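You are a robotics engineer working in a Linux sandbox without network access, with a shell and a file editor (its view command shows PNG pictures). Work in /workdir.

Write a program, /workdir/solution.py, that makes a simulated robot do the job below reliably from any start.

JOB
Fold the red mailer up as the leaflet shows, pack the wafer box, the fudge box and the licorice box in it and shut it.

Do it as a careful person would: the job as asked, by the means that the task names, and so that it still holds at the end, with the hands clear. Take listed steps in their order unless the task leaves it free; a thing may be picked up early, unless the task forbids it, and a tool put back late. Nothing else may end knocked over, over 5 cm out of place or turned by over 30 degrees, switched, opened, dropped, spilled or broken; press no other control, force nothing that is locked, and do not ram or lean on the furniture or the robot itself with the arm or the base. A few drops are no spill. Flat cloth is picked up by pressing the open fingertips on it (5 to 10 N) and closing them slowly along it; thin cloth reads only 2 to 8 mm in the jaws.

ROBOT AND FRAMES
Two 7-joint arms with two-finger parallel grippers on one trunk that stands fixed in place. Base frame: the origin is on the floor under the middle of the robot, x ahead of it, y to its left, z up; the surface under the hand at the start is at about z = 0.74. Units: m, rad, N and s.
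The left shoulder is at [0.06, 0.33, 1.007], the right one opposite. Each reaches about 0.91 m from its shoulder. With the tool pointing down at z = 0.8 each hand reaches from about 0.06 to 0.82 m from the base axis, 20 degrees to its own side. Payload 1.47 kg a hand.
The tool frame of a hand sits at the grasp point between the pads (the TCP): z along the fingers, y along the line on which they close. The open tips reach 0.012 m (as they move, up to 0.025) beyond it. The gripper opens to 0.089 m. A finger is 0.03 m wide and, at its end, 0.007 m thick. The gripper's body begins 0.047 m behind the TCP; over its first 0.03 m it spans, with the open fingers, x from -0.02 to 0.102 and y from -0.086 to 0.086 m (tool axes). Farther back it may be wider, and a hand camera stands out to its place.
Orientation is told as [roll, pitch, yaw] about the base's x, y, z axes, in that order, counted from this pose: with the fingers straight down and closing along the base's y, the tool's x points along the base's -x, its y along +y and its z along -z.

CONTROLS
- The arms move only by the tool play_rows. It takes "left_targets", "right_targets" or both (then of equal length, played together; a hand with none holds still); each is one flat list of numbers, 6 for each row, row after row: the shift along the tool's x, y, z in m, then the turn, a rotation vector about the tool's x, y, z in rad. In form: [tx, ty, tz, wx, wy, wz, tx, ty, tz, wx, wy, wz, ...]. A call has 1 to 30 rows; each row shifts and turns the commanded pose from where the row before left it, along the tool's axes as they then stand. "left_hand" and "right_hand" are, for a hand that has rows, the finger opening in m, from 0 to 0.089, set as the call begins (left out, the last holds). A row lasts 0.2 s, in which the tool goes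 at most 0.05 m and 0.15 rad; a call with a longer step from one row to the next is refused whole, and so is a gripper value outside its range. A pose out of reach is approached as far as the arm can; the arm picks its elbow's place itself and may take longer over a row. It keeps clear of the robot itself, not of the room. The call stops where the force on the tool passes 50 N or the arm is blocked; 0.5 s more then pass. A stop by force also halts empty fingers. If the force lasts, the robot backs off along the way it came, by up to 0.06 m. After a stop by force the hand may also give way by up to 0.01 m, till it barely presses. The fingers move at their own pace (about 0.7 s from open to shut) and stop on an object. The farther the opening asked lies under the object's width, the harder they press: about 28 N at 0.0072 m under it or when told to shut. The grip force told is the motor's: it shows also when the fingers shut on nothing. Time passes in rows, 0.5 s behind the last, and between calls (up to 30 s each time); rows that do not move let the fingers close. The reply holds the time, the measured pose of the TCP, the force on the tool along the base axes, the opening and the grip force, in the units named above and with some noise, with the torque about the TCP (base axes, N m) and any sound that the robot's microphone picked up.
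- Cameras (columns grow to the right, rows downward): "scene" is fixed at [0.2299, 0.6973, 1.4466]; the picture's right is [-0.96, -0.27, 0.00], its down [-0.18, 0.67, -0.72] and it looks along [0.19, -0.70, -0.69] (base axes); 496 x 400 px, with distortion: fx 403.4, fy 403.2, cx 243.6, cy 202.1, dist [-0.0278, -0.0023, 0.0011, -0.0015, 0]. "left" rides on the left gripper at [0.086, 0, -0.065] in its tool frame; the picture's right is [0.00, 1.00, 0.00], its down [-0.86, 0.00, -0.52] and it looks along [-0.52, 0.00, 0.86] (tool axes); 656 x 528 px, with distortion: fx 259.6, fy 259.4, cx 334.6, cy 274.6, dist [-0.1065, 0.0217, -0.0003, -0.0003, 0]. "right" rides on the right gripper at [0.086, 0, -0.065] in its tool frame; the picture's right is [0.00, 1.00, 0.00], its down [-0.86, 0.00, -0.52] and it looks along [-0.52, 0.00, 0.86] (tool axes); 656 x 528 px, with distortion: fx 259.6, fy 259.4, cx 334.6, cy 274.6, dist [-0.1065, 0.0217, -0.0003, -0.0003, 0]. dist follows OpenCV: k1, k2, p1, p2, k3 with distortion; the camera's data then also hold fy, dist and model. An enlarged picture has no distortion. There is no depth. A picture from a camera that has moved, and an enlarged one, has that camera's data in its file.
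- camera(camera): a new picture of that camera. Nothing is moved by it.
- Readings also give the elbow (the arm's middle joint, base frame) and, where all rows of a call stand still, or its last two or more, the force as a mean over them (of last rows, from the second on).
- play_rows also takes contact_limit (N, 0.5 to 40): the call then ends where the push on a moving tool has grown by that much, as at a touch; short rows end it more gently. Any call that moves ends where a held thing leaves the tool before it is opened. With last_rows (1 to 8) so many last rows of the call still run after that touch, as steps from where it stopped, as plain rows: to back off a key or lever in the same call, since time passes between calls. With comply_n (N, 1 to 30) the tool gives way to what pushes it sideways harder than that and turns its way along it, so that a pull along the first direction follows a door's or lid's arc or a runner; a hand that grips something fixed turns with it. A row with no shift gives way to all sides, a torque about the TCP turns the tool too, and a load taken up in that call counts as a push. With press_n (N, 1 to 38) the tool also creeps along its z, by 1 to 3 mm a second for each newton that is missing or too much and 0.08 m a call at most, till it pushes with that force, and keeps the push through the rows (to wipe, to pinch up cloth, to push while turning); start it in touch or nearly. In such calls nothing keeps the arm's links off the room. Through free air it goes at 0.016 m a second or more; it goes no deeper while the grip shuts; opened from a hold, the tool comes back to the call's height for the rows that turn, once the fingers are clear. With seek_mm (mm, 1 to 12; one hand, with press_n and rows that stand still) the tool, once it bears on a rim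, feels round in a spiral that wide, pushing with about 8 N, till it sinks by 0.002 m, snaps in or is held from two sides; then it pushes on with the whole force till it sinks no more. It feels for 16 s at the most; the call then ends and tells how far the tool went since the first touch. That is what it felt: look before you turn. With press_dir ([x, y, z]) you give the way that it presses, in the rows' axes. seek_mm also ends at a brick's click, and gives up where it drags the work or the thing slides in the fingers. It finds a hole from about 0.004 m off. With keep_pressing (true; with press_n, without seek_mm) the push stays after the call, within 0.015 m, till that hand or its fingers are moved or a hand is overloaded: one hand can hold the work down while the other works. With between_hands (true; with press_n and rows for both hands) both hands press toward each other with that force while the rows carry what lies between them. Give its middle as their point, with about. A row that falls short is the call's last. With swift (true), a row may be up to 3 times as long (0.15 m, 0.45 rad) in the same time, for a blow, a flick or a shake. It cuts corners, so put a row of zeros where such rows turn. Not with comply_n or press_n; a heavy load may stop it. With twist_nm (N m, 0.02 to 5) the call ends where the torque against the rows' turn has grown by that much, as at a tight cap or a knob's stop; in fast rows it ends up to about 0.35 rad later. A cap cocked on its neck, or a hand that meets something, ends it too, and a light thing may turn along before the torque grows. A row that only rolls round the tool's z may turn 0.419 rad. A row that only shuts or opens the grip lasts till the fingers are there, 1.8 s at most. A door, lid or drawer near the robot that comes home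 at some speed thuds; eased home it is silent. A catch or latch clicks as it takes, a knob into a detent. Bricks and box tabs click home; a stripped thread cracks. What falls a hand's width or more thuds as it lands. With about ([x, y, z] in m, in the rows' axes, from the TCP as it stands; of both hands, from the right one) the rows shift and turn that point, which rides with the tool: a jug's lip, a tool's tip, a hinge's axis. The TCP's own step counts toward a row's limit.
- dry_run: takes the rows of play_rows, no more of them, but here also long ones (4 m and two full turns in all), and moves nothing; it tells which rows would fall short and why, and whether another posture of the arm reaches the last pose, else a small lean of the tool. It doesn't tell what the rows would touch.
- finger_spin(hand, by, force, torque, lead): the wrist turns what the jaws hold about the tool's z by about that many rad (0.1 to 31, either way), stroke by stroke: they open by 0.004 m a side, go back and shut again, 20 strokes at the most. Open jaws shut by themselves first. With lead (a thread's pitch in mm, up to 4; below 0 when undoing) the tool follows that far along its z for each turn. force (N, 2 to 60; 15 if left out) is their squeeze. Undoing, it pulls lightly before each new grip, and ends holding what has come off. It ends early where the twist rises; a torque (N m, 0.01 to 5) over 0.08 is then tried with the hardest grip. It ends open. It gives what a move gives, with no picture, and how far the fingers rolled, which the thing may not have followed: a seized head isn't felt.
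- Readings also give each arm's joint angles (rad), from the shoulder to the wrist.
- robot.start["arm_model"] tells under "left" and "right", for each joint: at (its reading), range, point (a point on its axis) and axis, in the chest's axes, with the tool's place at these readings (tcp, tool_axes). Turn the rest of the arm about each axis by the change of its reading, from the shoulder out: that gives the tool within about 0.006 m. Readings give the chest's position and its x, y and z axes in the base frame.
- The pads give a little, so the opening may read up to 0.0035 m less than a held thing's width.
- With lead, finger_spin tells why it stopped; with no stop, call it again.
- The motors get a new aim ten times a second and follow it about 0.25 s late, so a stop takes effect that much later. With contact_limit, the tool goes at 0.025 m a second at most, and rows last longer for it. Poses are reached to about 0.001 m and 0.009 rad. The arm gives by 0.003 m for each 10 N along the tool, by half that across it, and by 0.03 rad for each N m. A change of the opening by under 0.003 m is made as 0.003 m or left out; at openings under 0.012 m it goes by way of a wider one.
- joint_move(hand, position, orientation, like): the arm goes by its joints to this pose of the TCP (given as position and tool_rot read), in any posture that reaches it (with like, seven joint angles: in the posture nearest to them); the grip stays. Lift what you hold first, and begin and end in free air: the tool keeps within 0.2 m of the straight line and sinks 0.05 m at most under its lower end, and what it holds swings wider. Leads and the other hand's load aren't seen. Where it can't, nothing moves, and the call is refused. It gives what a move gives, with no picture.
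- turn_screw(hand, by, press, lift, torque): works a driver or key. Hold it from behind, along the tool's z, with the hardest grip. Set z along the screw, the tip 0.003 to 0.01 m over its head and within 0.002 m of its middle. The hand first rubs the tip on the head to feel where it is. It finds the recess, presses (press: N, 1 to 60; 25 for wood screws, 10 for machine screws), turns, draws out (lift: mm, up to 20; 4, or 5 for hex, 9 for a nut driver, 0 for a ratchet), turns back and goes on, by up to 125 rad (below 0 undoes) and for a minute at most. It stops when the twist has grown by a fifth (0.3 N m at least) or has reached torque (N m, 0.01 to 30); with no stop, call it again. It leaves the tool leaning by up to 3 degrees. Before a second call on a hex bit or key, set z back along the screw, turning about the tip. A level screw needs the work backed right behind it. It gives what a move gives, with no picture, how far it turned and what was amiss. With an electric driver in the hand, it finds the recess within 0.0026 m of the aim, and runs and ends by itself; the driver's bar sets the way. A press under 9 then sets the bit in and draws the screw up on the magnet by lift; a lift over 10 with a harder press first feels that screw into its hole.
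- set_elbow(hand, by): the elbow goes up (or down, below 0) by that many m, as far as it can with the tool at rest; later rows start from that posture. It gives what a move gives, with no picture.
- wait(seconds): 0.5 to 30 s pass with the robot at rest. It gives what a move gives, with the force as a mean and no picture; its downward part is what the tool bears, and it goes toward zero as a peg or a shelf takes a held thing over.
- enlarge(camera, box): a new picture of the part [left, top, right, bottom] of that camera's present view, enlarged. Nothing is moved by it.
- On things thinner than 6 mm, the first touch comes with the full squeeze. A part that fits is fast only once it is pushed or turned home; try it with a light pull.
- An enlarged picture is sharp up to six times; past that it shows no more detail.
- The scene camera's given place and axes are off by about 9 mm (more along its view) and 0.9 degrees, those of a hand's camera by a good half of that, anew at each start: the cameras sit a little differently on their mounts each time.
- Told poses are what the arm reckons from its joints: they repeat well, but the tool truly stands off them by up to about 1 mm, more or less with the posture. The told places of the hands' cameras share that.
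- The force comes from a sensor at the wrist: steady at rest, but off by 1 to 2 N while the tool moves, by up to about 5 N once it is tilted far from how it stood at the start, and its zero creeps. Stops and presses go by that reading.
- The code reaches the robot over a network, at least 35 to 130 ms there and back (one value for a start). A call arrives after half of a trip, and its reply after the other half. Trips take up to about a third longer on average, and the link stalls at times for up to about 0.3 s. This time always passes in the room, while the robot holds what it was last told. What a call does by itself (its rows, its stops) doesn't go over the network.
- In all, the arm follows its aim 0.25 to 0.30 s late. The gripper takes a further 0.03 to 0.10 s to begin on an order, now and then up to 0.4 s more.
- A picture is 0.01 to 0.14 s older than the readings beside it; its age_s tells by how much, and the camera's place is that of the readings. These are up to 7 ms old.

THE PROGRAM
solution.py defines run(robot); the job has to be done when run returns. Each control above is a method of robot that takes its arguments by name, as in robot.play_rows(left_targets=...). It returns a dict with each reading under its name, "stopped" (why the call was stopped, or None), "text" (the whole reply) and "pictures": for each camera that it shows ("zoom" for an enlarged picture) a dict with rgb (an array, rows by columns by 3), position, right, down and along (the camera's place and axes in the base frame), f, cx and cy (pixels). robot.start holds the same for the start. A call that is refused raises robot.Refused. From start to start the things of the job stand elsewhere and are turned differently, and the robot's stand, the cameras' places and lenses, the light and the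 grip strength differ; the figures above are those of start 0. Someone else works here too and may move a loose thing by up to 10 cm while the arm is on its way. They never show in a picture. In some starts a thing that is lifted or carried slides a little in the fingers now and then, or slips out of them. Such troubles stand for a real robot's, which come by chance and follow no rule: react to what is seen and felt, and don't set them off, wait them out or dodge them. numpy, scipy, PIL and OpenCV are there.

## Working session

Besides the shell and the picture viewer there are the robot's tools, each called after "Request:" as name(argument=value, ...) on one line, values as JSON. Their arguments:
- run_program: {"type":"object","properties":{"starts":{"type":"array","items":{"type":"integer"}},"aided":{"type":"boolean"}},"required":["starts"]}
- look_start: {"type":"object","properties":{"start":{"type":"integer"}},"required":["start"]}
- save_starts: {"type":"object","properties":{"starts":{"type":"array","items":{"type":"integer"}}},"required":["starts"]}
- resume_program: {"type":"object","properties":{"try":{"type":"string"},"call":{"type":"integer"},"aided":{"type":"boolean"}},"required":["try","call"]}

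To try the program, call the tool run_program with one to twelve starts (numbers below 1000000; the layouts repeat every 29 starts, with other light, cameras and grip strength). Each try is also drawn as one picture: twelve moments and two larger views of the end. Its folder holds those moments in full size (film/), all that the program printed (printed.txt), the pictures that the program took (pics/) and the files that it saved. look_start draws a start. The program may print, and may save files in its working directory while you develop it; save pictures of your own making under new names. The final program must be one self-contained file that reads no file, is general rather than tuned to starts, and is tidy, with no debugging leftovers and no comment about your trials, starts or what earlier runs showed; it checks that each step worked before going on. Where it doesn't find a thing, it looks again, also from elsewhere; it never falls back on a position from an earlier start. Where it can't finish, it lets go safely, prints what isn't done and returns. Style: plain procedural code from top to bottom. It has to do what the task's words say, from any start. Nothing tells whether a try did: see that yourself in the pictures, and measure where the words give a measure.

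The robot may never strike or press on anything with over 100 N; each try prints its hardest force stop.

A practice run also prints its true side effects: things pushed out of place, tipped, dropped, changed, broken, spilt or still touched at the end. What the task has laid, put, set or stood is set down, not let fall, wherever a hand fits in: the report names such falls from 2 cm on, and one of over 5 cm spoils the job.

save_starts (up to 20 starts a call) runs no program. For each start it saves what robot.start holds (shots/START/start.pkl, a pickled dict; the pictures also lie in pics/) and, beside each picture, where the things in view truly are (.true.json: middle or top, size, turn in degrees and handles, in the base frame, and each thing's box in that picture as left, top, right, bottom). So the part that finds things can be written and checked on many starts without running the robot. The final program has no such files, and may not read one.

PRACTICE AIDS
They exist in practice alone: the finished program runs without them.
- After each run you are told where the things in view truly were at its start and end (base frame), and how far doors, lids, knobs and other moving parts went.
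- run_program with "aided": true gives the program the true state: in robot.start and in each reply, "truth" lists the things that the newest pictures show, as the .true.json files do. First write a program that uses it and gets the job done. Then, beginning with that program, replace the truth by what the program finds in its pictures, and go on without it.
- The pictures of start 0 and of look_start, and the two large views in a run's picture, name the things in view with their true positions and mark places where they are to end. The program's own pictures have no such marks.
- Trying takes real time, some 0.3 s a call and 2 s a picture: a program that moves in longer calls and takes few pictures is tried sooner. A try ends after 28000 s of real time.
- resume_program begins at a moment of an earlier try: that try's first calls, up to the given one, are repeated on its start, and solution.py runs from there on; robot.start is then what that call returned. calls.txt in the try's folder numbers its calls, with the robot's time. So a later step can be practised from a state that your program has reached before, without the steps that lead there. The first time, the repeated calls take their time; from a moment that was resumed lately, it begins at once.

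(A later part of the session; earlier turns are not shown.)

```bash
cd /workdir && cat src/c_steps.py src/d_run.py
```

```text
# ---------------------------------------------------------------- sliding the mailer

def room(place, x_low, x_high, reach):
    """How far the mailer at `place` stays inside its limits and off the boxes and the board round them."""
    gaps = [place[0] - x_low, x_high - place[0]]
    for box in S['boxes'].values():
        u, v, _ = turn(z=-place[2]) @ [box[0] - place[0], box[1] - place[1], 0]
        for low, high in (((-53, -230), (53, 0)), ((-15, -reach), (15, 0)), ((-114, -137), (214, 0))):
            gaps.append(np.hypot(*(np.clip((u, v), low, high) - (u, v))) - 80)
    return min(gaps)


def slide_to(best, x_low, x_high, reach=230):
    """Slide the mailer, under the left hand's spread fingers, to a free place near best = (x, y, yaw)."""
    x_high = max(x_high, x_low + 20)
    free = lambda place: room(place, x_low, x_high, reach)
    places = [np.array([x, y, yaw]) for x in np.linspace(x_low + 10, x_high - 10, 7)
              for y in range(140, 300, 10) for yaw in range(-15, 11, 5)]
    goal = min(places, key=lambda place: np.linalg.norm((place - best) / (40, 40, 10)) + max(0, 9 - free(place)))

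    def way():
        """The fingers slip a little, and turn the mailer only while it slides, so a turn makes a detour."""
        miss = goal - S['place']
        miss = miss / max(1, np.hypot(*miss[:2]) / 110, abs(miss[2]) / 30)
        shift = turn(z=-S['place'][2]) @ [miss[0], miss[1], 0] * (1.1 + 5 / max(5, np.hypot(*miss[:2])))
        detour = np.clip(2.5 * abs(miss[2]) - np.hypot(*miss[:2]) / 3, 0, 50)
        end = np.array([shift[0], shift[1], 1.1 * miss[2]])
        return [end * part + [0, detour * sin(180 * part), 0] for part in np.linspace(0, 1, 7)[1:]]
    for tries in range(8):
        miss, spare = goal - S['place'], tries or 6
        if np.hypot(*miss[:2]) < 23 + 2 * spare and abs(miss[2]) < 5 + spare / 2 and free(S['place']) > -spare:
            withdraw(LEFT)
            return
        overhangs = S['fold']['front'] < 30 and S['place'][0] - 190 * sin(S['place'][2]) < S['table'][0] + 55
        pin(LEFT, 0, 60 if overhangs else 190, aim(90), spread=74, newtons=20, then=way())
        start, places = shifted(LEFT), way()
        move(LEFT, [carried(place, start) for place in places], step=7, press_n=20)
        note('slid', LEFT)
        S['place'] = S['place'] + 0.88 * turn(z=S['place'][2]) @ places[-1]
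        rise(LEFT)
        look(LEFT)
    raise RuntimeError('the mailer would not slide to the working place')


# ---------------------------------------------------------------- folding

def peel(hand, edge, facing, radius, push, start, top):
    """Lift a panel off the table by its free edge: push against the edge and go up round the crease.

    `edge` is the point in the flat blank, `facing` the edge's direction, `radius` its distance from the
    crease and `start` the crease's present angle. True if the edge still bears on the finger at `top`.
    """
    outward, back, rotation = turn(z=facing)[:, 0], turn(z=90 * round(facing / 90))[:, 0], turn(z=facing) @ aim(0, -2)

    def at(out, z, a=0):
        return tip_at(*[*edge, z + radius * sin(a)] + out * outward - radius * (1 - cos(a)) * back, rotation, edge=1)
    if start > 24:
        move(hand, [at(15, -14, start)] + [at(-2, -14, a) for a in np.linspace(start, max(start, top), 4)], step=8)
        return True
    move(hand, [at(8, 40), at(6, 8)])
    touch(hand, at(6, -6), 2)
    floor = tip_now(hand, 1)[2] - min(8, radius * sin(start))
    move(hand, [at(6, floor + 0.8, start)])
    if touch(hand, at(-10, floor + 0.8, start), 3, step=1):
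        out = (to_mailer(measured(hand))[0] - at(0, 0, start)[0]) @ outward + 0.5
        move(hand, [at(out + 0.5, floor + 0.8, start), at(out, floor - 2, start)])
        arc = [to_world(at(out, floor - 2, a)) for a in start + (top - start) * np.linspace(0, 1, top // 2 - 1) ** 1.3]
        for rows in (arc[:1] * 13 + arc[:17], arc[17:]):
            if rows:
                play(hand, rows, press_n=push, press_dir=[float(x) for x in rotation.T @ -outward])
                S['target'][hand] = rows[-1]
            if force(hand) @ outward < 1.2:
                break
        note('peel out %.1f floor %.1f' % (out, floor), hand)
        S['target'][hand] = measured(hand)
    return force(hand) @ outward > 1.2


def lift_edge(hand, edge, facing, radius, push, crease, top):
    """Peel a panel till it stays off the table, then once more with the fingers well under its edge."""
    outward = turn(z=facing)[:, 0]
    for _ in range(8):
        start = max(S['fold'][crease], 0)
        ajar = radius * sin(start) > 4.5
        if peel(hand, edge, facing, radius, push, start, top if ajar else 34) and ajar:
            return
        move(hand, [shifted(hand, *20 * outward), raised(shifted(hand, *35 * outward), 90)], slack=40)
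        S['target'][hand] = measured(hand)
        look(hand, crease)
    raise RuntimeError(f'the {crease} panel did not come off the table')


def fold_front_wall():
    near, far = S['table']
    slide_to((470, 170, 0), near + 135, min(far - 285, 560))
    pin(LEFT, 15, -20, aim(180, 10, 35), newtons=28, brace=-10)
    over = [edge_at(180, 51.5 + 48 * cos(a) + 1.5 * sin(a), 68, 1.5 + 48 * sin(a) - 1.5 * cos(a), (a - 90) / 2)
            for a in range(90, 154, 7)]
    approach(RIGHT, [edge_at(180, 120, 20, z, -2) for z in (40, 0)] + over)
    lift_edge(RIGHT, (-114, -20), 180, 62.5, 13, 'front', 54)
    move(RIGHT, [shifted(RIGHT, du=20, dz=4)], step=5, slack=40)
    note('front up', RIGHT)
    keep_up(LEFT)
    S['target'][RIGHT] = measured(RIGHT)
    move(RIGHT, over)
    note('front over', RIGHT)
    wait(15)
    move(RIGHT, over[::-1] + [edge_at(180, 72, 68, 52, 0), edge_at(180, 82, 68, 120, 0)])
    S['fold'].update({'front': 87, 'left front ear': -15, 'right front ear': -15})


def start_back_wall():
    """Raise the back wall by the rear edge of a lid wing; farther out, the lid's crease would give first."""
    at = lambda a, under, lean: tip_at(53 + 144 * cos(a), 115, 144 * sin(a) - under, aim(19, 0, lean), edge=1)
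    up = [at(42, 8, 0), at(52, 9, 5), at(62, 10, 12), at(74, 12, 15), at(86, 12, 15)]
    near, far = S['table']
    slide_to((470, 170, 0), near + 60, min(far - 285, 495), reach=267 if far > 760 else 230)
    pin(RIGHT, 0, 45, aim(0, -8, -20), newtons=23)
    approach(LEFT, [at(0, -40, 0), at(0, 0, 0)] + up)
    lift_edge(LEFT, (195.7, 115), 19, 144, 9, 'back', 34)
    move(LEFT, up, step=10, slack=40)
    note('back up', LEFT)
    wait(3)
    move(LEFT, [shifted(LEFT, du=15, dv=50), shifted(LEFT, du=15, dv=110, dz=40)], slack=40)
    S['fold']['back'] = 35


def fold_back_wall():
    """Swing the half raised lid over by its end, then press the back wall well past upright."""
    def by_end(a, dz=0):
        radius, under = 219 - np.interp(a, [90, 140], [0, 25]), np.interp(a, [90, 140], [20, 0])
        lean = np.interp(a, [40, 80], [-10, -1]) - dz / 5
        return edge_at(0, 51.5 + radius * cos(a), -45, radius * sin(a) - under + dz, lean)
    on_lid = lambda r, a: edge_at(0, 51.5 + r * cos(a) + 1.5 * sin(a), -45, 1.5 + r * sin(a) - 1.5 * cos(a), 22)
    over = [on_lid(190, 135), on_lid(140, 134), on_lid(75, 138), on_lid(75, 149)]
    pin(RIGHT, 0.4 * S['fold']['floor'], -195, aim(90, 0, -10), spread=50)
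    start = S['fold']['back'] - 9
    swing = [by_end(a) for a in np.linspace(start, 135, 14)]
    approach(LEFT, [by_end(start, 60)] + swing + over)
    move(LEFT, swing, step=12)
    note('back 135', LEFT)
    move(LEFT, over, step=12)
    note('back over', LEFT)
    wait(15)
    move(LEFT, [on_lid(80, 130), on_lid(190, 125), on_lid(260, 120)], step=20)
    S['fold'].update({'back': 86, 'left back ear': -8, 'right back ear': -8})


def slide_for_sides():
    near, far = S['table']
    slide_to((500, 170, 0), max(near + 60, 455), min(far - 175, 530), reach=267)


def pin_floor(hand):
    pin(hand, 0, 48 * SIDE[hand], aim(8 * SIDE[hand], -6, 8 * SIDE[hand]))


def fold_ear(hand, end):
    """Take the wall (end: 1 back, -1 front) between the fingers from the side, so that one folds its ear in."""
    sg = SIDE[hand]

    def at(inward, v, width, dz=0):
        rotation = aim(90 * sg, 0, sg * np.interp(v, [90, 122], [62, 56])) @ turn(z=10 * sg if end > 0 else 0)
        return tip_at(end * (53.5 - inward + width / 2), sg * v, 38 + dz, rotation, width, 1)
    push = [at(10, 120, 46), at(26, 108, 46), at(33, 90, 46), at(33, 83, 46)]
    approach(hand, [at(-40, 165, 46, 25), at(-40, 122, 46)] + push + [at(10.5, 64, 10)], grip=46)
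    move(hand, [at(-40, 122, 46)])
    move(hand, push, step=8)
    for width, v in ((33, 72), (25, 66), (17, 64), (10, 64)):
        move(hand, [at(width + 0.5, v, width)] * 2, grip=width)
    wait(3)
    note('ear', hand)
    away = [at(26, 72, 32), at(32, 85, 32), at(32, 110, 32), at(32, 165, 32, 25), at(32, 200, 32, 60)]
    move(hand, away, step=12, grip=32)
    S['fold'][f"{hand} {'back' if end > 0 else 'front'} ear"] = 96


def fold_ears(hand):
    ears = {f'{hand} back ear': 1, f'{hand} front ear': -1}
    slide_for_sides()
    pin_floor(OTHER[hand])
    for name, end in ears.items():
        if S['fold'][name] < 70:
            fold_ear(hand, end)
    move(hand, [tip_at(0, 200 * SIDE[hand], 100, aim(90 * SIDE[hand], 0, 56 * SIDE[hand]))])
    shot = next(shot for shot in look(hand) if shot['camera'] == hand)
    S['fold'].update({name: ear_angle(shot, name) for name in ears})
    if min(S['fold'][name] for name in ears) < 70:
        raise RuntimeError(f'a {hand} ear did not stay in')


def raise_side(hand):
    """Peel the side flap up by its tab, which creases the inner wall, then swing the outer wall up."""
    sg = SIDE[hand]
    at = lambda v, z, lean, u=0: edge_at(90 * sg, v, -sg * u, z, lean)
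    under = [at(200, 49, 2), at(184, 48, 2), at(166, 44, 2), at(186, 42, 30, -8), at(184, 40, 60, -8)]
    up = [at(93.4 + 102 * cos(a), 1.5 + 102 * sin(a), 62, -16) for a in range(30, 106, 15)]
    away = [at(100, 135, 62, -16), at(215, 150, 62, -16), at(240, 200, 25, -16)]
    if hand == LEFT:
        slide_for_sides()
    pin_floor(OTHER[hand])
    approach(hand, [at(233, 40, -2), at(233, 0, -2)] + under + up + away)
    lift_edge(hand, (0, 227 * sg), 90 * sg, 64, 14, f'{hand} inner', 40)
    move(hand, under, step=8, slack=40)
    move(hand, up, step=14, slack=40)
    note('side up', hand)
    wait(3)
    move(hand, away, slack=40)
    S['fold'].update({f'{hand} outer': 48, f'{hand} top': 8, f'{hand} inner': 32})


def roll_side(hand):
    """Take the raised side between the fingers, fold its inner wall down and press the tab home."""
    sg = SIDE[hand]

    def at(width, v, z, tilt=0):
        rotation = aim(180, -np.interp(z, [35, 56], [38, 42]), sg * tilt)
        return tip_at(np.interp(z, [35, 56], [17, 5]), sg * (v + width / 2), z, rotation, width)
    stages = [(54, [(190, 150), (185, 90), (100, 104), (66, 104), (52, 92), (48, 76), (48, 56)]),
              (44, [(52, 42)]), (30, [(66, 34)]), (18, [(78, 31)] * 2)]
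    if S['fold'][f'{hand} inner'] > 55:
        v = 55 + 63 * cos(S['fold'][f'{hand} outer'])
        stages[0] = 54, [(v, 130, 25), (v, 68, 25), (65, 70, 25), (48, 56)]
    if S['fold'][f'{OTHER[hand]} outer'] > 75:
        pin_rim(OTHER[hand])
    else:
        pin_floor(OTHER[hand])
    approach(hand, [at(width, *point) for width, way in stages for point in way], grip=stages[0][0])
    for width, way in stages:
        move(hand, [at(width, *point) for point in way], step=10, grip=width)
    clicked = S['clicks'] = 0
    for width, most in D.get('cycles', ((9, 30), (6, 38), (10, 38), (7, 42))):
        v = 85.5
        move(hand, [at(width, v, 30)] * 4, grip=width, slack=45)
        for z in range(24, -20, -2):
            move(hand, [at(width, v, z)], slack=45)
            v += np.clip(0.3 * (sg * force(hand)[1] - 2), 0, 1)
            clicked += S['clicks'] > 0
            if clicked > 3 or force(hand)[2] > (42 if clicked else most):
                break
        note('rolled z%d %s' % (z, clicked), hand)
        if clicked:
            break
    S['target'][hand] = measured(hand)
    set_grip(hand, 24)
    move(hand, [shifted(hand, du=-40, dz=70)], slack=40)
    if not clicked:
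        S['fold'].update({f'{hand} top': 36, f'{hand} inner': 74})
        raise RuntimeError(f'the {hand} tab did not click home')
    S['fold'].update({f'{hand} {name}': 90 for name in ('outer', 'top', 'inner', 'front ear', 'back ear')})


def pin_rim(hand):
    sg = SIDE[hand]
    pin(hand, -22, 103.4 * sg, aim(-90 * sg, 0, 15 * sg), spread=34, z=60, newtons=24)


def fold_wing(hand):
    """Take the upright lid between the fingers from the side, so that one folds its wing in."""
    sg = SIDE[hand]

    def at(inward, v, width, dz=0):
        return tip_at(52.5 - inward + width / 2, sg * v, 132 + dz, aim(90 * sg, 0, 64 * sg), width, 1)
    push = [at(10, 118, 50), at(30, 102, 50), at(37, 82, 50), at(37, 75, 50)]
    pin_rim(OTHER[hand])
    approach(hand, [at(-25, 175, 50, 25), at(-25, 120, 50)] + push + [at(10.5, 56, 10)], grip=50)
    move(hand, [at(-25, 160, 50), at(-25, 120, 50)])
    move(hand, push, step=8)
    for width, v in ((35, 64), (25, 58), (17, 56), (10, 56)):
        move(hand, [at(width + 0.5, v, width)] * 2, grip=width)
    wait(3)
    note('wing', hand)
    away = [at(26, 64, 32), at(32, 77, 32), at(32, 102, 32), at(32, 170, 32, 25), at(32, 200, 32, 40)]
    move(hand, away, step=12, grip=32)
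    S['fold'][f'{hand} wing'] = 96


def fold_tuck():
    """Take the tuck flap from the side and roll it a little past square; it has to keep some spring to hold the lid."""
    at = lambda a, v: tip_at(52 - 34 * sin(a), v, 164.6 + 34 * cos(a), turn(y=-a) @ aim(-90, 0, 73), 10)
    roll = [at(a, 54) for a in np.linspace(0, 106, 8)]
    pin_rim(RIGHT)
    approach(LEFT, [at(0, 130)] + roll + [at(50, 130)], grip=40)
    move(LEFT, roll[:1], step=15)
    set_grip(LEFT, 6)
    move(LEFT, roll)
    note('tuck', LEFT)
    move(LEFT, [at(75, 54), at(52, 54)])
    set_grip(LEFT, 30)
    move(LEFT, [at(52, 130), at(52, 170)])
    S['fold']['tuck'] = 50


def shut_lid(hand):
    """Lead the lid down with its corner between the fingers, one holding the tuck flap in, then press it home."""
    sg = SIDE[hand]

    def inset(lid, lean, width):
        along, normal = np.array([sin(lid), -cos(lid)]), np.array([cos(lid), sin(lid)])
        flap = np.array([cos(lid + 116), sin(lid + 116)])
        return (1.5 + flap @ (width * np.array([cos(lean), sin(lean)]) - 1.5 * normal)) / (flap @ along)

    def at(lid, lean, width, back=None, du=0, dz=0):
        back = inset(lid, lean, width) if back is None else back
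        u = 51.5 - (100 - back) * sin(lid) + 1.5 * cos(lid) - width / 2 * cos(lean)
        z = 64.6 + (100 - back) * cos(lid) + 1.5 * sin(lid) - width / 2 * sin(lean)
        return tip_at(u + du, 15 * sg, z + dz, aim(-90 * sg, -lean), width)
    lead = [at(lid, max(0, lid - 32), 42) for lid in (0, 10, 20, 32, 45, 55, 60, 64, 68)]
    enter = [at(70, 18, 42, inset(68, 36, 42)), at(72, 0, 42, inset(68, 36, 42))]
    lower = [at(74, 0, 58, 36), at(76, 0, 58, 34), at(78, 0, 58, 32), at(84, 0, 58, 30)]
    pin_rim(OTHER[hand])
    approach(hand, [at(-3, 0, 48, dz=90)] + lead + enter + lower, grip=48)
    rotation, origin = panel_frames(S['fold'])['tuck']
    onto_flap = np.clip((rotation @ [253, 0, 0] + origin)[0] - 5.5, 10, 30)
    move(hand, [at(-3, 0, 48, du=onto_flap, dz=70)])
    move(hand, [at(-3, 0, 48, du=onto_flap, dz=32), at(-3, 0, 48, du=7, dz=16), at(-2, 0, 48)], step=6)
    note('onflap %.0f' % onto_flap, hand)
    if force(hand)[2] < 1.5:
        raise RuntimeError('the finger missed the tuck flap')
    move(hand, lead + enter, step=6, grip=42)
    note('entered', hand)
    move(hand, lower, step=6, grip=58)
    for lid in range(88, 100, 2):
        move(hand, [at(lid, 0, 58, 28)])
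        if force(hand)[2] > 10:
            break
    note('pressed', hand)
    wait(10)
    move(hand, [shifted(hand, dz=80)])
    S['fold'].update({'lid': 91, 'tuck': 89})


# ---------------------------------------------------------------- packing

def pick(name, by_ends=False):
    """Take a box, looking twice more on the way down. Near the mailer the camera keeps to the far side."""
    box = S['boxes'][name].copy()
    width, height = box[4 if by_ends else 5], box[6]

    def over(dz):
        pose = tip_at(0, 0, box[2] + height / 2 - 10 + dz, aim(0, -18), width)
        return to_mailer(carried((*box[:2], box[3] + side), pose))
    beside, shots, margins = by_mailer(box)[0][1] > -290, [], {}
    for side in (90, 270) if by_ends else (0, 180):
        if not beside or sin(box[3] + side - S['place'][2]) > -0.2:
            margins[side] = best_posture(RIGHT, [to_world(over(130)), to_world(over(0))])[1]
    side = max(margins, key=margins.get)
    swing_to(RIGHT, [over(260 if beside else 130), over(0)])
    for dz, grip in ((130, 88), (45, min(width + 22, 88))):
        move(RIGHT, [over(dz)], grip=grip)
        shots.append(take(RIGHT))
        seen = find_box(shots, name)
        if seen is None or np.linalg.norm((seen - box)[:2]) > 15:
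            raise RuntimeError(f'the {name} box had moved')
        box[:4] = *seen[:3], box[3] + wrap(seen[3] - box[3], 180)
    move(RIGHT, [over(30)])
    if touch(RIGHT, over(0), 5, step=4):
        if measured(RIGHT)[0][2] - over(0)[0][2] > 4:
            raise RuntimeError(f'the fingers were stopped on their way round the {name} box')
        box[2] += 8
        move(RIGHT, [over(0)])
    set_grip(RIGHT, width - 3, 6)
    S['taken from'] = to_world(over(0))
    move(RIGHT, [over(110)])
    note('picked ' + name, RIGHT)


def put_down(pose):
    """Set the held box down in the open, with the hand in about this pose."""
    swing_to(RIGHT, [raised(pose, 150), pose])
    move(RIGHT, [(pose[0] + [0, 0, 25], pose[1])])
    touch(RIGHT, (pose[0] - [0, 0, 3], pose[1]), 2)
    S['taken from'] = None
    set_grip(RIGHT, min(opening(RIGHT) + 12, 88))


def put_in(name, u, v, floor, yaw):
    """Carry the held box low over the side wall and lower it on its spot till it touches."""
    _, width, height = BOXES[name]['size']
    rotation = turn(0, -18 if yaw else 0) @ turn(z=yaw) @ aim(0, -18)
    at = lambda du, dv, z: tip_at(u + du, v + dv, z, rotation, width)
    low = floor + height - 10
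    way = [at(-10, -230 - v, 125), at(-10, -180 - v, 90), at(-10, 0, 90), at(0, 0, 60), at(0, 0, low + 12)]
    swing_to(RIGHT, way)
    look(RIGHT)
    move(RIGHT, way[:3])
    if move(RIGHT, way[3:], step=4, contact_limit=4) and tip_now(RIGHT)[2] > 51:
        raise RuntimeError(f'the {name} box did not go into the mailer')
    touch(RIGHT, at(0, 0, low - 4), 2, step=1)
    note('down ' + name, RIGHT)
    S['taken from'] = None
    move(RIGHT, [shifted(RIGHT, dz=1)] * 3, grip=width + 6)
    move(RIGHT, way[3:1:-1], step=15)
    move(RIGHT, way[:1])


def drag_box(box, shift):
    """Slide a box with the shut fingers on its top, the hand leaning off the lid. One that stands on edge tips over."""
    here, inside = by_mailer(box)
    u, v = here + 7 * shift / np.linalg.norm(shift)
    if inside:
        u, rotations = min(u, 10), [aim(0, -18)]
        pin_rim(LEFT)
    else:
        rotations = [aim(90, 0, -28)] if v > -200 else [aim(0, -18), aim(180, 18)]
    points = [(u, min(v, -180), 100), (u, v if inside else min(v, -170), 100), (u, v, box[2] + box[6] / 2 + 35),
              (u, v, 5), (*(u, v) + shift, 20)]
    ways = [[tip_at(*point, rotation, edge=1) for point in points] for rotation in rotations]
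    way = max(ways, key=lambda way: best_posture(RIGHT, [to_world(pose) for pose in way])[1])
    approach(RIGHT, way + way[:1])
    move(RIGHT, way[1:3])
    if not touch(RIGHT, way[3], 2):
        raise RuntimeError('the fingers missed the box')
    move(RIGHT, [shifted(RIGHT)] * 3 + [shifted(RIGHT, *shift)], step=2 if inside else 6, slack=40, press_n=6)
    note('dragged', RIGHT)
    move(RIGHT, [raised(shifted(RIGHT), 110), way[0]], slack=40)
    clear_hands()


def pack(name):
    """Bring a box to a free spot in the mailer from wherever it lies, also after a fall.

    Two boxes go side by side on the floor and the long one across them.
    """
    length, _, height = BOXES[name]['size']
    spots, open_spot = S['free spots'][:-1] or S['free spots'], np.array([-5, -230])
    for _ in range(7):
        shot, box = seek_box(name), S['boxes'][name]
        here, inside = by_mailer(box)
        nearest = min(spots, key=lambda spot: np.linalg.norm(spot[:2] - here))
        shift = (spots[-1][:2] if inside else open_spot) - here
        note('box %s %s %s' % (name, here, box[2:]))
        if box[6] > 30:
            across = turn(z=box[3] - S['place'][2])[:2, 1]
            drag_box(box, np.copysign(28, across @ shift) * across)
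        elif inside and np.linalg.norm(nearest[:2] - here) < 13:
            S['free spots'].remove(nearest)
            return
        elif here[1] > -205:
            drag_box(box, shift)
        elif length < 75 and crowded(shot, box):
            pick(name, by_ends=True)
            put_down(tip_at(*open_spot, height - 10, turn(z=90) @ aim(0, -18), length))
            box[:2] = to_world(([*open_spot, 0], DOWN))[0][:2]
        else:
            pick(name)
            put_in(name, *spots[0])
            box[:2] = to_world((spots[0][:3], DOWN))[0][:2]
    raise RuntimeError(f'the {name} box would not get to its spot')


# ---------------------------------------------------------------- the job

def clear_hands():
    """Put back a box that is still held, let go of the mailer and park both hands."""
    for _ in range(3):
        try:
            if S['taken from'] is not None:
                rise(RIGHT)
                put_down(to_mailer(S['taken from']))
            for hand in sorted(SIDE, key=lambda hand: -measured(hand)[0][2]):
                S['target'][hand] = measured(hand)
                if S['reading'][hand + '_gripper_force'] > 3 and 3 < opening(hand) < 70:
                    set_grip(hand, opening(hand) + 14)
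                withdraw(hand)
            return
        except RuntimeError as trouble:
            print(f'Trying again: {trouble}.')
    raise RuntimeError('the hands could not be parked')


def carry_out(action, arguments, angles):
    """Do a step and look at what came of it, again if need be. `angles`: the least that its creases must keep."""
    for _ in range(4):
        try:
            action(*arguments)
            finished = True
        except RuntimeError as trouble:
            print(f'Trying again: {trouble}.')
            finished = False
        clear_hands()
        look_round(angles)
        if (finished or angles) and all(S['fold'][name] >= least for name, least in angles.items()):
            return
    raise RuntimeError('four tries were not enough')


def begin(robot):
    start = robot.start
    S.update({'robot': robot, 'reading': start, 'arm_model': start['arm_model'],
              'chest': np.array(start['chest position']) * 1000 - TABLE,
              'mount': {camera: np.zeros(6) for camera in CAMERAS},
              'place': np.zeros(3), 'fold': dict.fromkeys(PANELS, 0.0), 'clicks': 0,
              'free spots': [(5, 29, 3, 0), (5, -29, 3, 0), (0, 0, 25, 90)], 'taken from': None})
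    S['target'] = {hand: measured(hand) for hand in SIDE}


STEPS = [('fold up the front wall', fold_front_wall, (), {'front': 76}),
         ('lift the back wall', start_back_wall, (), {'back': 18}),
         ('fold up the back wall', fold_back_wall, (), {'back': 76}),
         *[(f'fold in the {hand} ears', fold_ears, (hand,), {}) for hand in (RIGHT, LEFT)],
         *[(f'raise the {hand} side', raise_side, (hand,), {f'{hand} outer': 28}) for hand in (LEFT, RIGHT)],
         *[(f'roll the {hand} side in', roll_side, (hand,), {f'{hand} outer': 78}) for hand in (RIGHT, LEFT)],
         *[(f'pack the {name} box', pack, (name,), {}) for name in BOXES],
         ('fold the right wing', fold_wing, (RIGHT,), {'right wing': 75}),
         ('fold the tuck flap', fold_tuck, (), {'tuck': 30}),
         ('fold the left wing', fold_wing, (LEFT,), {'left wing': 75}),
         ('shut the lid', shut_lid, (LEFT,), {'lid': 76, 'tuck': 0})]


def run(robot):
    begin(robot)
    left_to_do = list(STEPS)
    try:
        survey()
        while left_to_do:
            carry_out(*left_to_do[0][1:])
            del left_to_do[0]
        print('The mailer is folded, packed and shut.')
    except (RuntimeError, ValueError, robot.Refused) as trouble:
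        print(f'Giving up: {trouble}. Not done: {", ".join(step[0] for step in left_to_do)}.')
        try:
            clear_hands()
        except (RuntimeError, robot.Refused) as trouble:
            print(f'The hands are not both parked: {trouble}.')
```

```bash
cd /workdir && cat tmp/lg.py && python tmp/lg.py 097:116 588 630 q | cut -c1-260; cat runs/097_start116/printed.txt | head -40 | cut -c1-250
```

```text
import sys,pickle,glob,numpy as np
sys.path.insert(0,'/workdir')
from off import *
np.set_printoptions(precision=1,suppress=True,linewidth=220)
d=glob.glob('/workdir/runs/%s'%(sys.argv[1].replace(':','_start') if ':' in sys.argv[1] else sys.argv[1]+'_*'))[0]; L=pickle.load(open(d+'/log.pkl','rb')); a,b=int(sys.argv[2]),int(sys.argv[3]); TT={}; last={}
for i in range(0,min(b,len(L))):
    n,k,r,p,tag=L[i]
    TT.update({t['name'].replace('red mailer ',''):t for t in r.get('truth',[])})
    if i<a-1: continue
    h=k.get('hand') or ('left' if 'left_targets' in k else 'right' if 'right_targets' in k else None)
    o='%d %s'%(i+1,n[:5]); S['place']=true_place(TT); S['reading']=r
    if h: o+=' %s n%d %s tip%s F%s w%.0f'%(h[0],len(k.get(h+'_targets',[]))//6,''.join('%s%s'%(x[0],k[x]) for x in('press_n','contact_limit') if x in k),tip_now(h),force(h).round(0),opening(h))
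    if h and 'o' in sys.argv[4:]: o+=' other%s F%s'%(measured(OTHER[h])[0],force(OTHER[h]).round(0))
    if h and 'q' in sys.argv[4:]: o+=' q%s'%np.round(r[h+'_joint angles'],2).tolist()
    F=true_fold(TT); ch={k:v for k,v in F.items() if abs(v-last.get(k,0))>1.5}; last.update(ch)
    if np.abs(S['place']-last.get('place',0)).max()>1.2: o+=' M%s'%S['place']; last['place']=S['place']
    print(o,' '.join('%s=%.0f'%(short(k),v) for k,v in ch.items()),tag or '')
588 joint r n0  tip[  11.  -289.1  163.5] F[ 0. -0. -1.] w44 q[0.26, -0.02, 0.23, 2.25, -0.12, 0.7, -1.79] M[499. 180.  -1.] back=89 rbe=89 lbe=89 ro=90 rt=90 lo=90 ri=89 front=89 rfe=89 lfe=89 lt=93 li=87 
589 joint r n0  tip[  -1.8 -231.1  124.2] F[-0. -1. -1.] w44 q[0.88, 0.09, -0.26, 2.26, -0.31, 0.56, -2.26]  
590 camer  put_in:put_in
591 camer  put_in:put_in
592 camer  put_in:put_in
593 play_ r n10  tip[ -3.6 -29.6  89.9] F[-0. -1. -1.] w44 q[1.03, 0.57, -0.14, 1.66, -0.25, 0.73, -2.05]  
594 play_ r n17 c4 tip[  6.  -29.5  24.3] F[ 0. -1. -1.] w44 q[1.0, 0.7, -0.14, 1.65, -0.27, 0.61, -2.03]  
595 play_ r n16 c2 tip[  6.1 -29.5  14.2] F[ 0. -0. -0.] w44 q[1.0, 0.72, -0.14, 1.65, -0.28, 0.59, -2.02]  
596 play_ r n3  tip[  6.2 -29.3  15.3] F[-0. -1. -0.] w50 q[1.0, 0.72, -0.14, 1.65, -0.28, 0.59, -2.02]  
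597 play_ r n6  tip[ -3.8 -30.1  89.1] F[-0. -1. -0.] w50 q[1.0, 0.58, -0.11, 1.65, -0.28, 0.74, -2.04]  
598 play_ r n7  tip[  -1.5 -230.4  125.1] F[-0. -1.  0.] w50 q[0.79, 0.09, -0.16, 2.26, -0.33, 0.56, -2.25]  
599 play_ r n6  tip[  -0.1 -231.7  287.6] F[-0. -1. -0.] w50 q[0.78, -0.09, -0.12, 1.98, -0.25, 1.01, -2.38]  
600 joint r n0  tip[-21.2 -30.4 271. ] F[-0. -1. -1.] w50 q[1.05, 0.29, -0.05, 1.63, -0.53, 0.98, 1.25]  
601 camer  
602 play_ r n1  tip[-21.  -30.6 289.2] F[-0. -1. -1.] w50 q[1.04, 0.28, -0.04, 1.59, -0.51, 1.03, 1.22]  
603 joint r n0  tip[ -53.6 -314.8  276.5] F[-0. -1.  0.] w50 q[-0.71, -0.44, 0.87, 2.11, 0.61, 1.34, 1.54]  
604 play_ r n4  tip[ -53.7 -314.3  276.7] F[ 0. -0.  0.] w88 q[-0.71, -0.44, 0.87, 2.11, 0.61, 1.34, 1.54]  
605 camer  carry_out:job
606 camer  carry_out:job
607 camer  carry_out:job
608 play_ r n1  tip[ -53.6 -314.6  287. ] F[ 0. -0.  0.] w88 q[-0.71, -0.44, 0.86, 2.09, 0.61, 1.36, 1.55]  
609 joint r n0  tip[ -51.6 -350.1  318.8] F[0. 0. 1.] w88 q[-0.32, -0.25, 0.38, 2.01, 0.55, 1.48, 1.79]  
610 joint r n0  tip[ -44.9 -396.2  285.8] F[ 0. -0.  1.] w88 q[-0.03, -0.05, -0.01, 1.92, 0.5, 1.6, 2.02]  
611 joint r n0  tip[ -47.7 -442.7  279.9] F[ 0. -0.  1.] w88 q[0.33, 0.11, -0.46, 1.74, 0.43, 1.81, 2.31]  
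612 joint r n0  tip[ -56.7 -489.4  276.8] F[ 0. -0.  1.] w88 q[0.72, 0.27, -0.94, 1.63, 0.34, 1.96, 2.56]  
613 joint r n0  tip[ -66.3 -514.9  271.6] F[ 0. -0.  1.] w88 q[1.18, 0.54, -1.51, 1.68, 0.33, 1.94, 2.73]  
614 camer  
615 joint r n0  tip[ -71.  -515.1  207.5] F[ 0. -0.  1.] w88 q[0.58, 0.31, -0.88, 1.8, 0.39, 1.83, 2.12]  
616 joint r n0  tip[ -65.2 -495.4  214.1] F[ 0. -0.  1.] w88 q[0.39, 0.24, -0.65, 1.81, 0.4, 1.81, 1.93]  
617 joint r n0  tip[ -63.6 -482.9  220.9] F[ 0. -0.  1.] w88 q[0.28, 0.2, -0.51, 1.83, 0.42, 1.79, 1.8]  
618 joint r n0  tip[ -63.6 -475.2  226.4] F[ 0. -0.  1.] w88 q[0.18, 0.17, -0.4, 1.85, 0.42, 1.77, 1.7]  
619 joint r n0  tip[ -62.6 -465.4  236.5] F[ 0. -0.  1.] w88 q[0.0, 0.11, -0.2, 1.89, 0.44, 1.73, 1.52]  
620 joint r n0  tip[ -63.7 -462.8  239. ] F[ 0. -0.  1.] w88 q[-0.0, 0.09, -0.2, 1.9, 0.45, 1.72, 1.46]  
621 joint r n0  tip[ -63.8 -461.3  244.3] F[ 0. -0.  1.] w88 q[-0.0, 0.08, -0.2, 1.9, 0.45, 1.73, 1.43]  
622 joint r n0  tip[ -64.2 -458.9  248.7] F[ 0. -0.  1.] w88 q[-0.0, 0.06, -0.2, 1.92, 0.46, 1.72, 1.36]  
623 joint r n0  tip[ -64.7 -458.7  250.6] F[ 0. -0.  1.] w88 q[-0.0, 0.04, -0.2, 1.93, 0.47, 1.71, 1.33]  
624 joint r n0  tip[ -64.8 -458.4  254.1] F[ 0. -0.  1.] w88 q[-0.01, 0.03, -0.2, 1.93, 0.47, 1.71, 1.28]  
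625 joint r n0  tip[ -64.7 -456.7  258.5] F[ 0. -0.  1.] w88 q[-0.01, -0.0, -0.2, 1.96, 0.48, 1.69, 1.21]  
626 play_ r n5  tip[ -60.8 -456.5  260. ] F[0. 0. 1.] w88 q[-0.01, 0.01, -0.2, 1.94, 0.48, 1.69, 1.21]  
627 play_ r n5  tip[ -41.7 -455.3  267.3] F[ 0. -0.  1.] w88 q[-0.01, 0.07, -0.19, 1.85, 0.49, 1.72, 1.22]  
628 play_ r n4  tip[ -38.7 -455.3  268.2] F[0. 0. 1.] w88 q[-0.01, 0.08, -0.19, 1.83, 0.5, 1.72, 1.22]  
layout 0 err [-0.4 -0.3 -0. ] table [195, 702] boxes [1, 0, 4]
  70 front=10/10  90 front=91/88  117 back=0/-0  126 back=4/4  148 back=35/34  194 back=87/86  348 li=4/5  357 li=9/10  377 lo=48/48  400 ri=-1/4  409 ri=5/11  429 ro=46/88  [460] heard: click
  479 ro=91/90  [508] heard: click
  524 lo=91/90  [568] the right forearm leant on something, up to 15 N
  [568] stopped (right hand): the arm was blocked; the commanded pose is now the measured one
  [569] the right forearm leant on something, up to 22 N
  [569] stopped (right hand): the arm was blocked; the commanded pose is now the measured one
  [570] the right forearm leant on something, up to 39 N
  [570] stopped (right hand): the arm was blocked; the commanded pose is now the measured one
  [571] the right forearm leant on something, up to 24 N
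  [571] stopped (right hand): the arm was blocked (forearm on something outside); the commanded pose is now the measured one
  [572] the right forearm leant on something, up to 33 N
  [572] stopped (right hand): the arm was blocked; the commanded pose is now the measured one
  [573] the right forearm leant on something, up to 32 N
  [573] stopped (right hand): the arm was blocked; the commanded pose is now the measured one
  [574] the right forearm leant on something, up to 21 N
  [574] stopped (right hand): the arm was blocked; the commanded pose is now the measured one
  [575] the right forearm leant on something, up to 5 N
  [584] refused it found no way there; nothing moved
  [615] the right forearm leant on something, up to 68 N
  [615] stopped (right hand): the arm was blocked; the commanded pose is now the measured one
  [616] the right forearm leant on something, up to 47 N
  [616] stopped (right hand): the arm was blocked (forearm on something outside); the commanded pose is now the measured one
  [617] the right forearm leant on something, up to 40 N
  [617] stopped (right hand): the arm was blocked (forearm on something outside); the commanded pose is now the measured one
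  [618] the right forearm leant on something, up to 36 N
  [618] stopped (right hand): the arm was blocked (forearm on something outside); the commanded pose is now the measured one
  [619] the right forearm leant on something, up to 33 N
  [619] stopped (right hand): the arm was blocked; the commanded pose is now the measured one
  [620] the right forearm leant on something, up to 20 N
  [620] stopped (right hand): the arm was blocked; the commanded pose is now the measured one
  [621] the right forearm leant on something, up to 19 N
  [621] stopped (right hand): the arm was blocked; the commanded pose is now the measured one
  [622] the right forearm leant on something, up to 16 N
  [622] stopped (right hand): the arm was blocked; the commanded pose is now the measured one
  [623] the right forearm leant on something, up to 22 N
  [623] stopped (right hand): the arm was blocked; the commanded pose is now the measured one
  [624] the right forearm leant on something, up to 28 N
  [624] stopped (right hand): the arm was blocked; the commanded pose is now the measured one
  [625] the right forearm leant on something, up to 19 N
```

```bash
cd /workdir && python tmp/lg.py 097:162 420 449 q | cut -c1-260
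```

```text
420 play_ l n8 p26 tip[ 1.2 49.7  3.8] F[-5. -3. 28.] w0 q[-1.92, -0.59, 1.97, 2.37, 1.12, 0.79, 2.21] M[472.  244.  -15.6] back=85 lbe=96 lo=47 rbe=99 ro=90 front=88 rfe=95 rt=12 lfe=95 ri=30 li=34 
421 play_ r n1  tip[  70.9 -372.1  285.9] F[-1. -0.  2.] w88 q[-0.72, -0.44, 0.87, 2.08, 0.61, 1.36, 1.55]  
422 joint r n0  tip[   7.1 -216.1  291.5] F[2. 0. 1.] w88 q[0.17, -0.1, 0.89, 2.04, -0.73, 1.1, 1.66]  
423 camer  approach:roll_side
424 camer  approach:roll_side
425 play_ r n6  tip[   6.3 -215.8  148. ] F[2. 0. 1.] w54 q[0.22, 0.19, 0.88, 2.19, -1.11, 1.0, 2.08] rt=2 
426 play_ r n27  tip[  5.7 -72.9  55. ] F[2. 0. 2.] w54 q[1.52, 0.76, -0.51, 1.67, -0.57, 0.75, 1.85] rt=13 ri=106 
427 play_ r n2  tip[ 13.3 -72.8  41.9] F[ 1. -0.  2.] w44 q[1.47, 0.77, -0.48, 1.66, -0.54, 0.72, 1.81] rbe=95 ri=122 
428 play_ r n2  tip[ 15.2 -80.5  35.9] F[2. 0. 3.] w30 q[1.45, 0.76, -0.47, 1.68, -0.53, 0.7, 1.8] rbe=90 rfe=91 rt=11 ri=139 
429 play_ r n1  tip[ 15.3 -81.1  34.9] F[1. 1. 3.] w30 q[1.45, 0.76, -0.47, 1.68, -0.53, 0.69, 1.8]  
430 play_ r n2  tip[ 15.  -84.8  33.2] F[2. 5. 2.] w21 q[1.46, 0.76, -0.48, 1.71, -0.54, 0.68, 1.8] rt=30 ri=132 
431 play_ r n4  tip[ 14.7 -88.4  29.8] F[2. 5. 1.] w12 q[1.46, 0.75, -0.48, 1.72, -0.55, 0.67, 1.82] rt=51 ri=124 
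432 play_ r n1  tip[ 15.  -88.8  28.5] F[0. 1. 8.] w11 q[1.46, 0.76, -0.48, 1.72, -0.55, 0.67, 1.82] rt=55 ri=122 
433 play_ r n1  tip[ 15.6 -89.2  25.3] F[ 0. -0.  6.] w10 q[1.46, 0.76, -0.48, 1.72, -0.54, 0.67, 1.82] rt=57 
434 play_ r n1  tip[ 15.8 -89.1  24.2] F[ 1. -0.  7.] w10 q[1.46, 0.77, -0.48, 1.72, -0.55, 0.66, 1.82] ri=120 
435 play_ r n1  tip[ 15.8 -89.   23.8] F[ 1. -2. 11.] w10 q[1.46, 0.77, -0.48, 1.72, -0.54, 0.66, 1.82] rt=59 
436 play_ r n1  tip[ 16.1 -90.4  23.5] F[ 0. -3. 13.] w10 q[1.45, 0.77, -0.48, 1.72, -0.54, 0.66, 1.82]  
437 play_ r n1  tip[ 15.7 -90.4  22.5] F[ 0. -4. 15.] w10 q[1.45, 0.77, -0.47, 1.71, -0.54, 0.67, 1.82] rt=66 ri=113 
438 play_ r n1  tip[ 15.8 -90.3  21.7] F[-1. -4. 17.] w10 q[1.45, 0.77, -0.47, 1.71, -0.54, 0.67, 1.82] rfe=90 rt=75 ri=105 
439 play_ r n1  tip[ 15.6 -90.8  21.1] F[ 1. -1.  3.] w10 q[1.44, 0.77, -0.46, 1.71, -0.53, 0.67, 1.81] back=88 rt=81 ri=99 
440 play_ r n1  tip[ 16.1 -90.   20.9] F[-1. -5. 20.] w10 q[1.45, 0.77, -0.48, 1.72, -0.54, 0.65, 1.83] ri=97 
441 play_ r n1  tip[ 16.2 -90.   20.7] F[-2. -5. 22.] w10 q[1.45, 0.77, -0.48, 1.72, -0.54, 0.65, 1.83] rt=84 
442 play_ r n1  tip[ 16.1 -89.6  20.5] F[-2. -6. 26.] w11 q[1.45, 0.77, -0.48, 1.72, -0.54, 0.65, 1.83] rt=86 ri=94 
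443 play_ r n1  tip[ 16.  -89.6  20.3] F[-2. -5. 28.] w11 q[1.45, 0.77, -0.48, 1.72, -0.54, 0.65, 1.83]  
444 play_ r n4  tip[ 16.  -90.1  20.4] F[2. 1. 2.] w24 q[1.44, 0.77, -0.46, 1.71, -0.52, 0.67, 1.8]  
445 play_ r n3  tip[-24.8 -94.5  72.8] F[ 2. -0.  1.] w24 q[1.55, 0.63, -0.49, 1.78, -0.56, 0.77, 1.84]  
446 play_ r n8  tip[-25.2 -93.6 100.5] F[2. 0. 1.] w24 q[1.56, 0.58, -0.49, 1.77, -0.56, 0.82, 1.81]  
447 play_ r n7  tip[-25.1 -93.7 100.2] F[ 2. -0.  1.] w24 q[1.56, 0.58, -0.49, 1.77, -0.56, 0.82, 1.81]  
448 play_ r n7  tip[-25.1 -93.7 100.3] F[2. 0. 1.] w24 q[1.56, 0.58, -0.49, 1.77, -0.56, 0.82, 1.81]  
```

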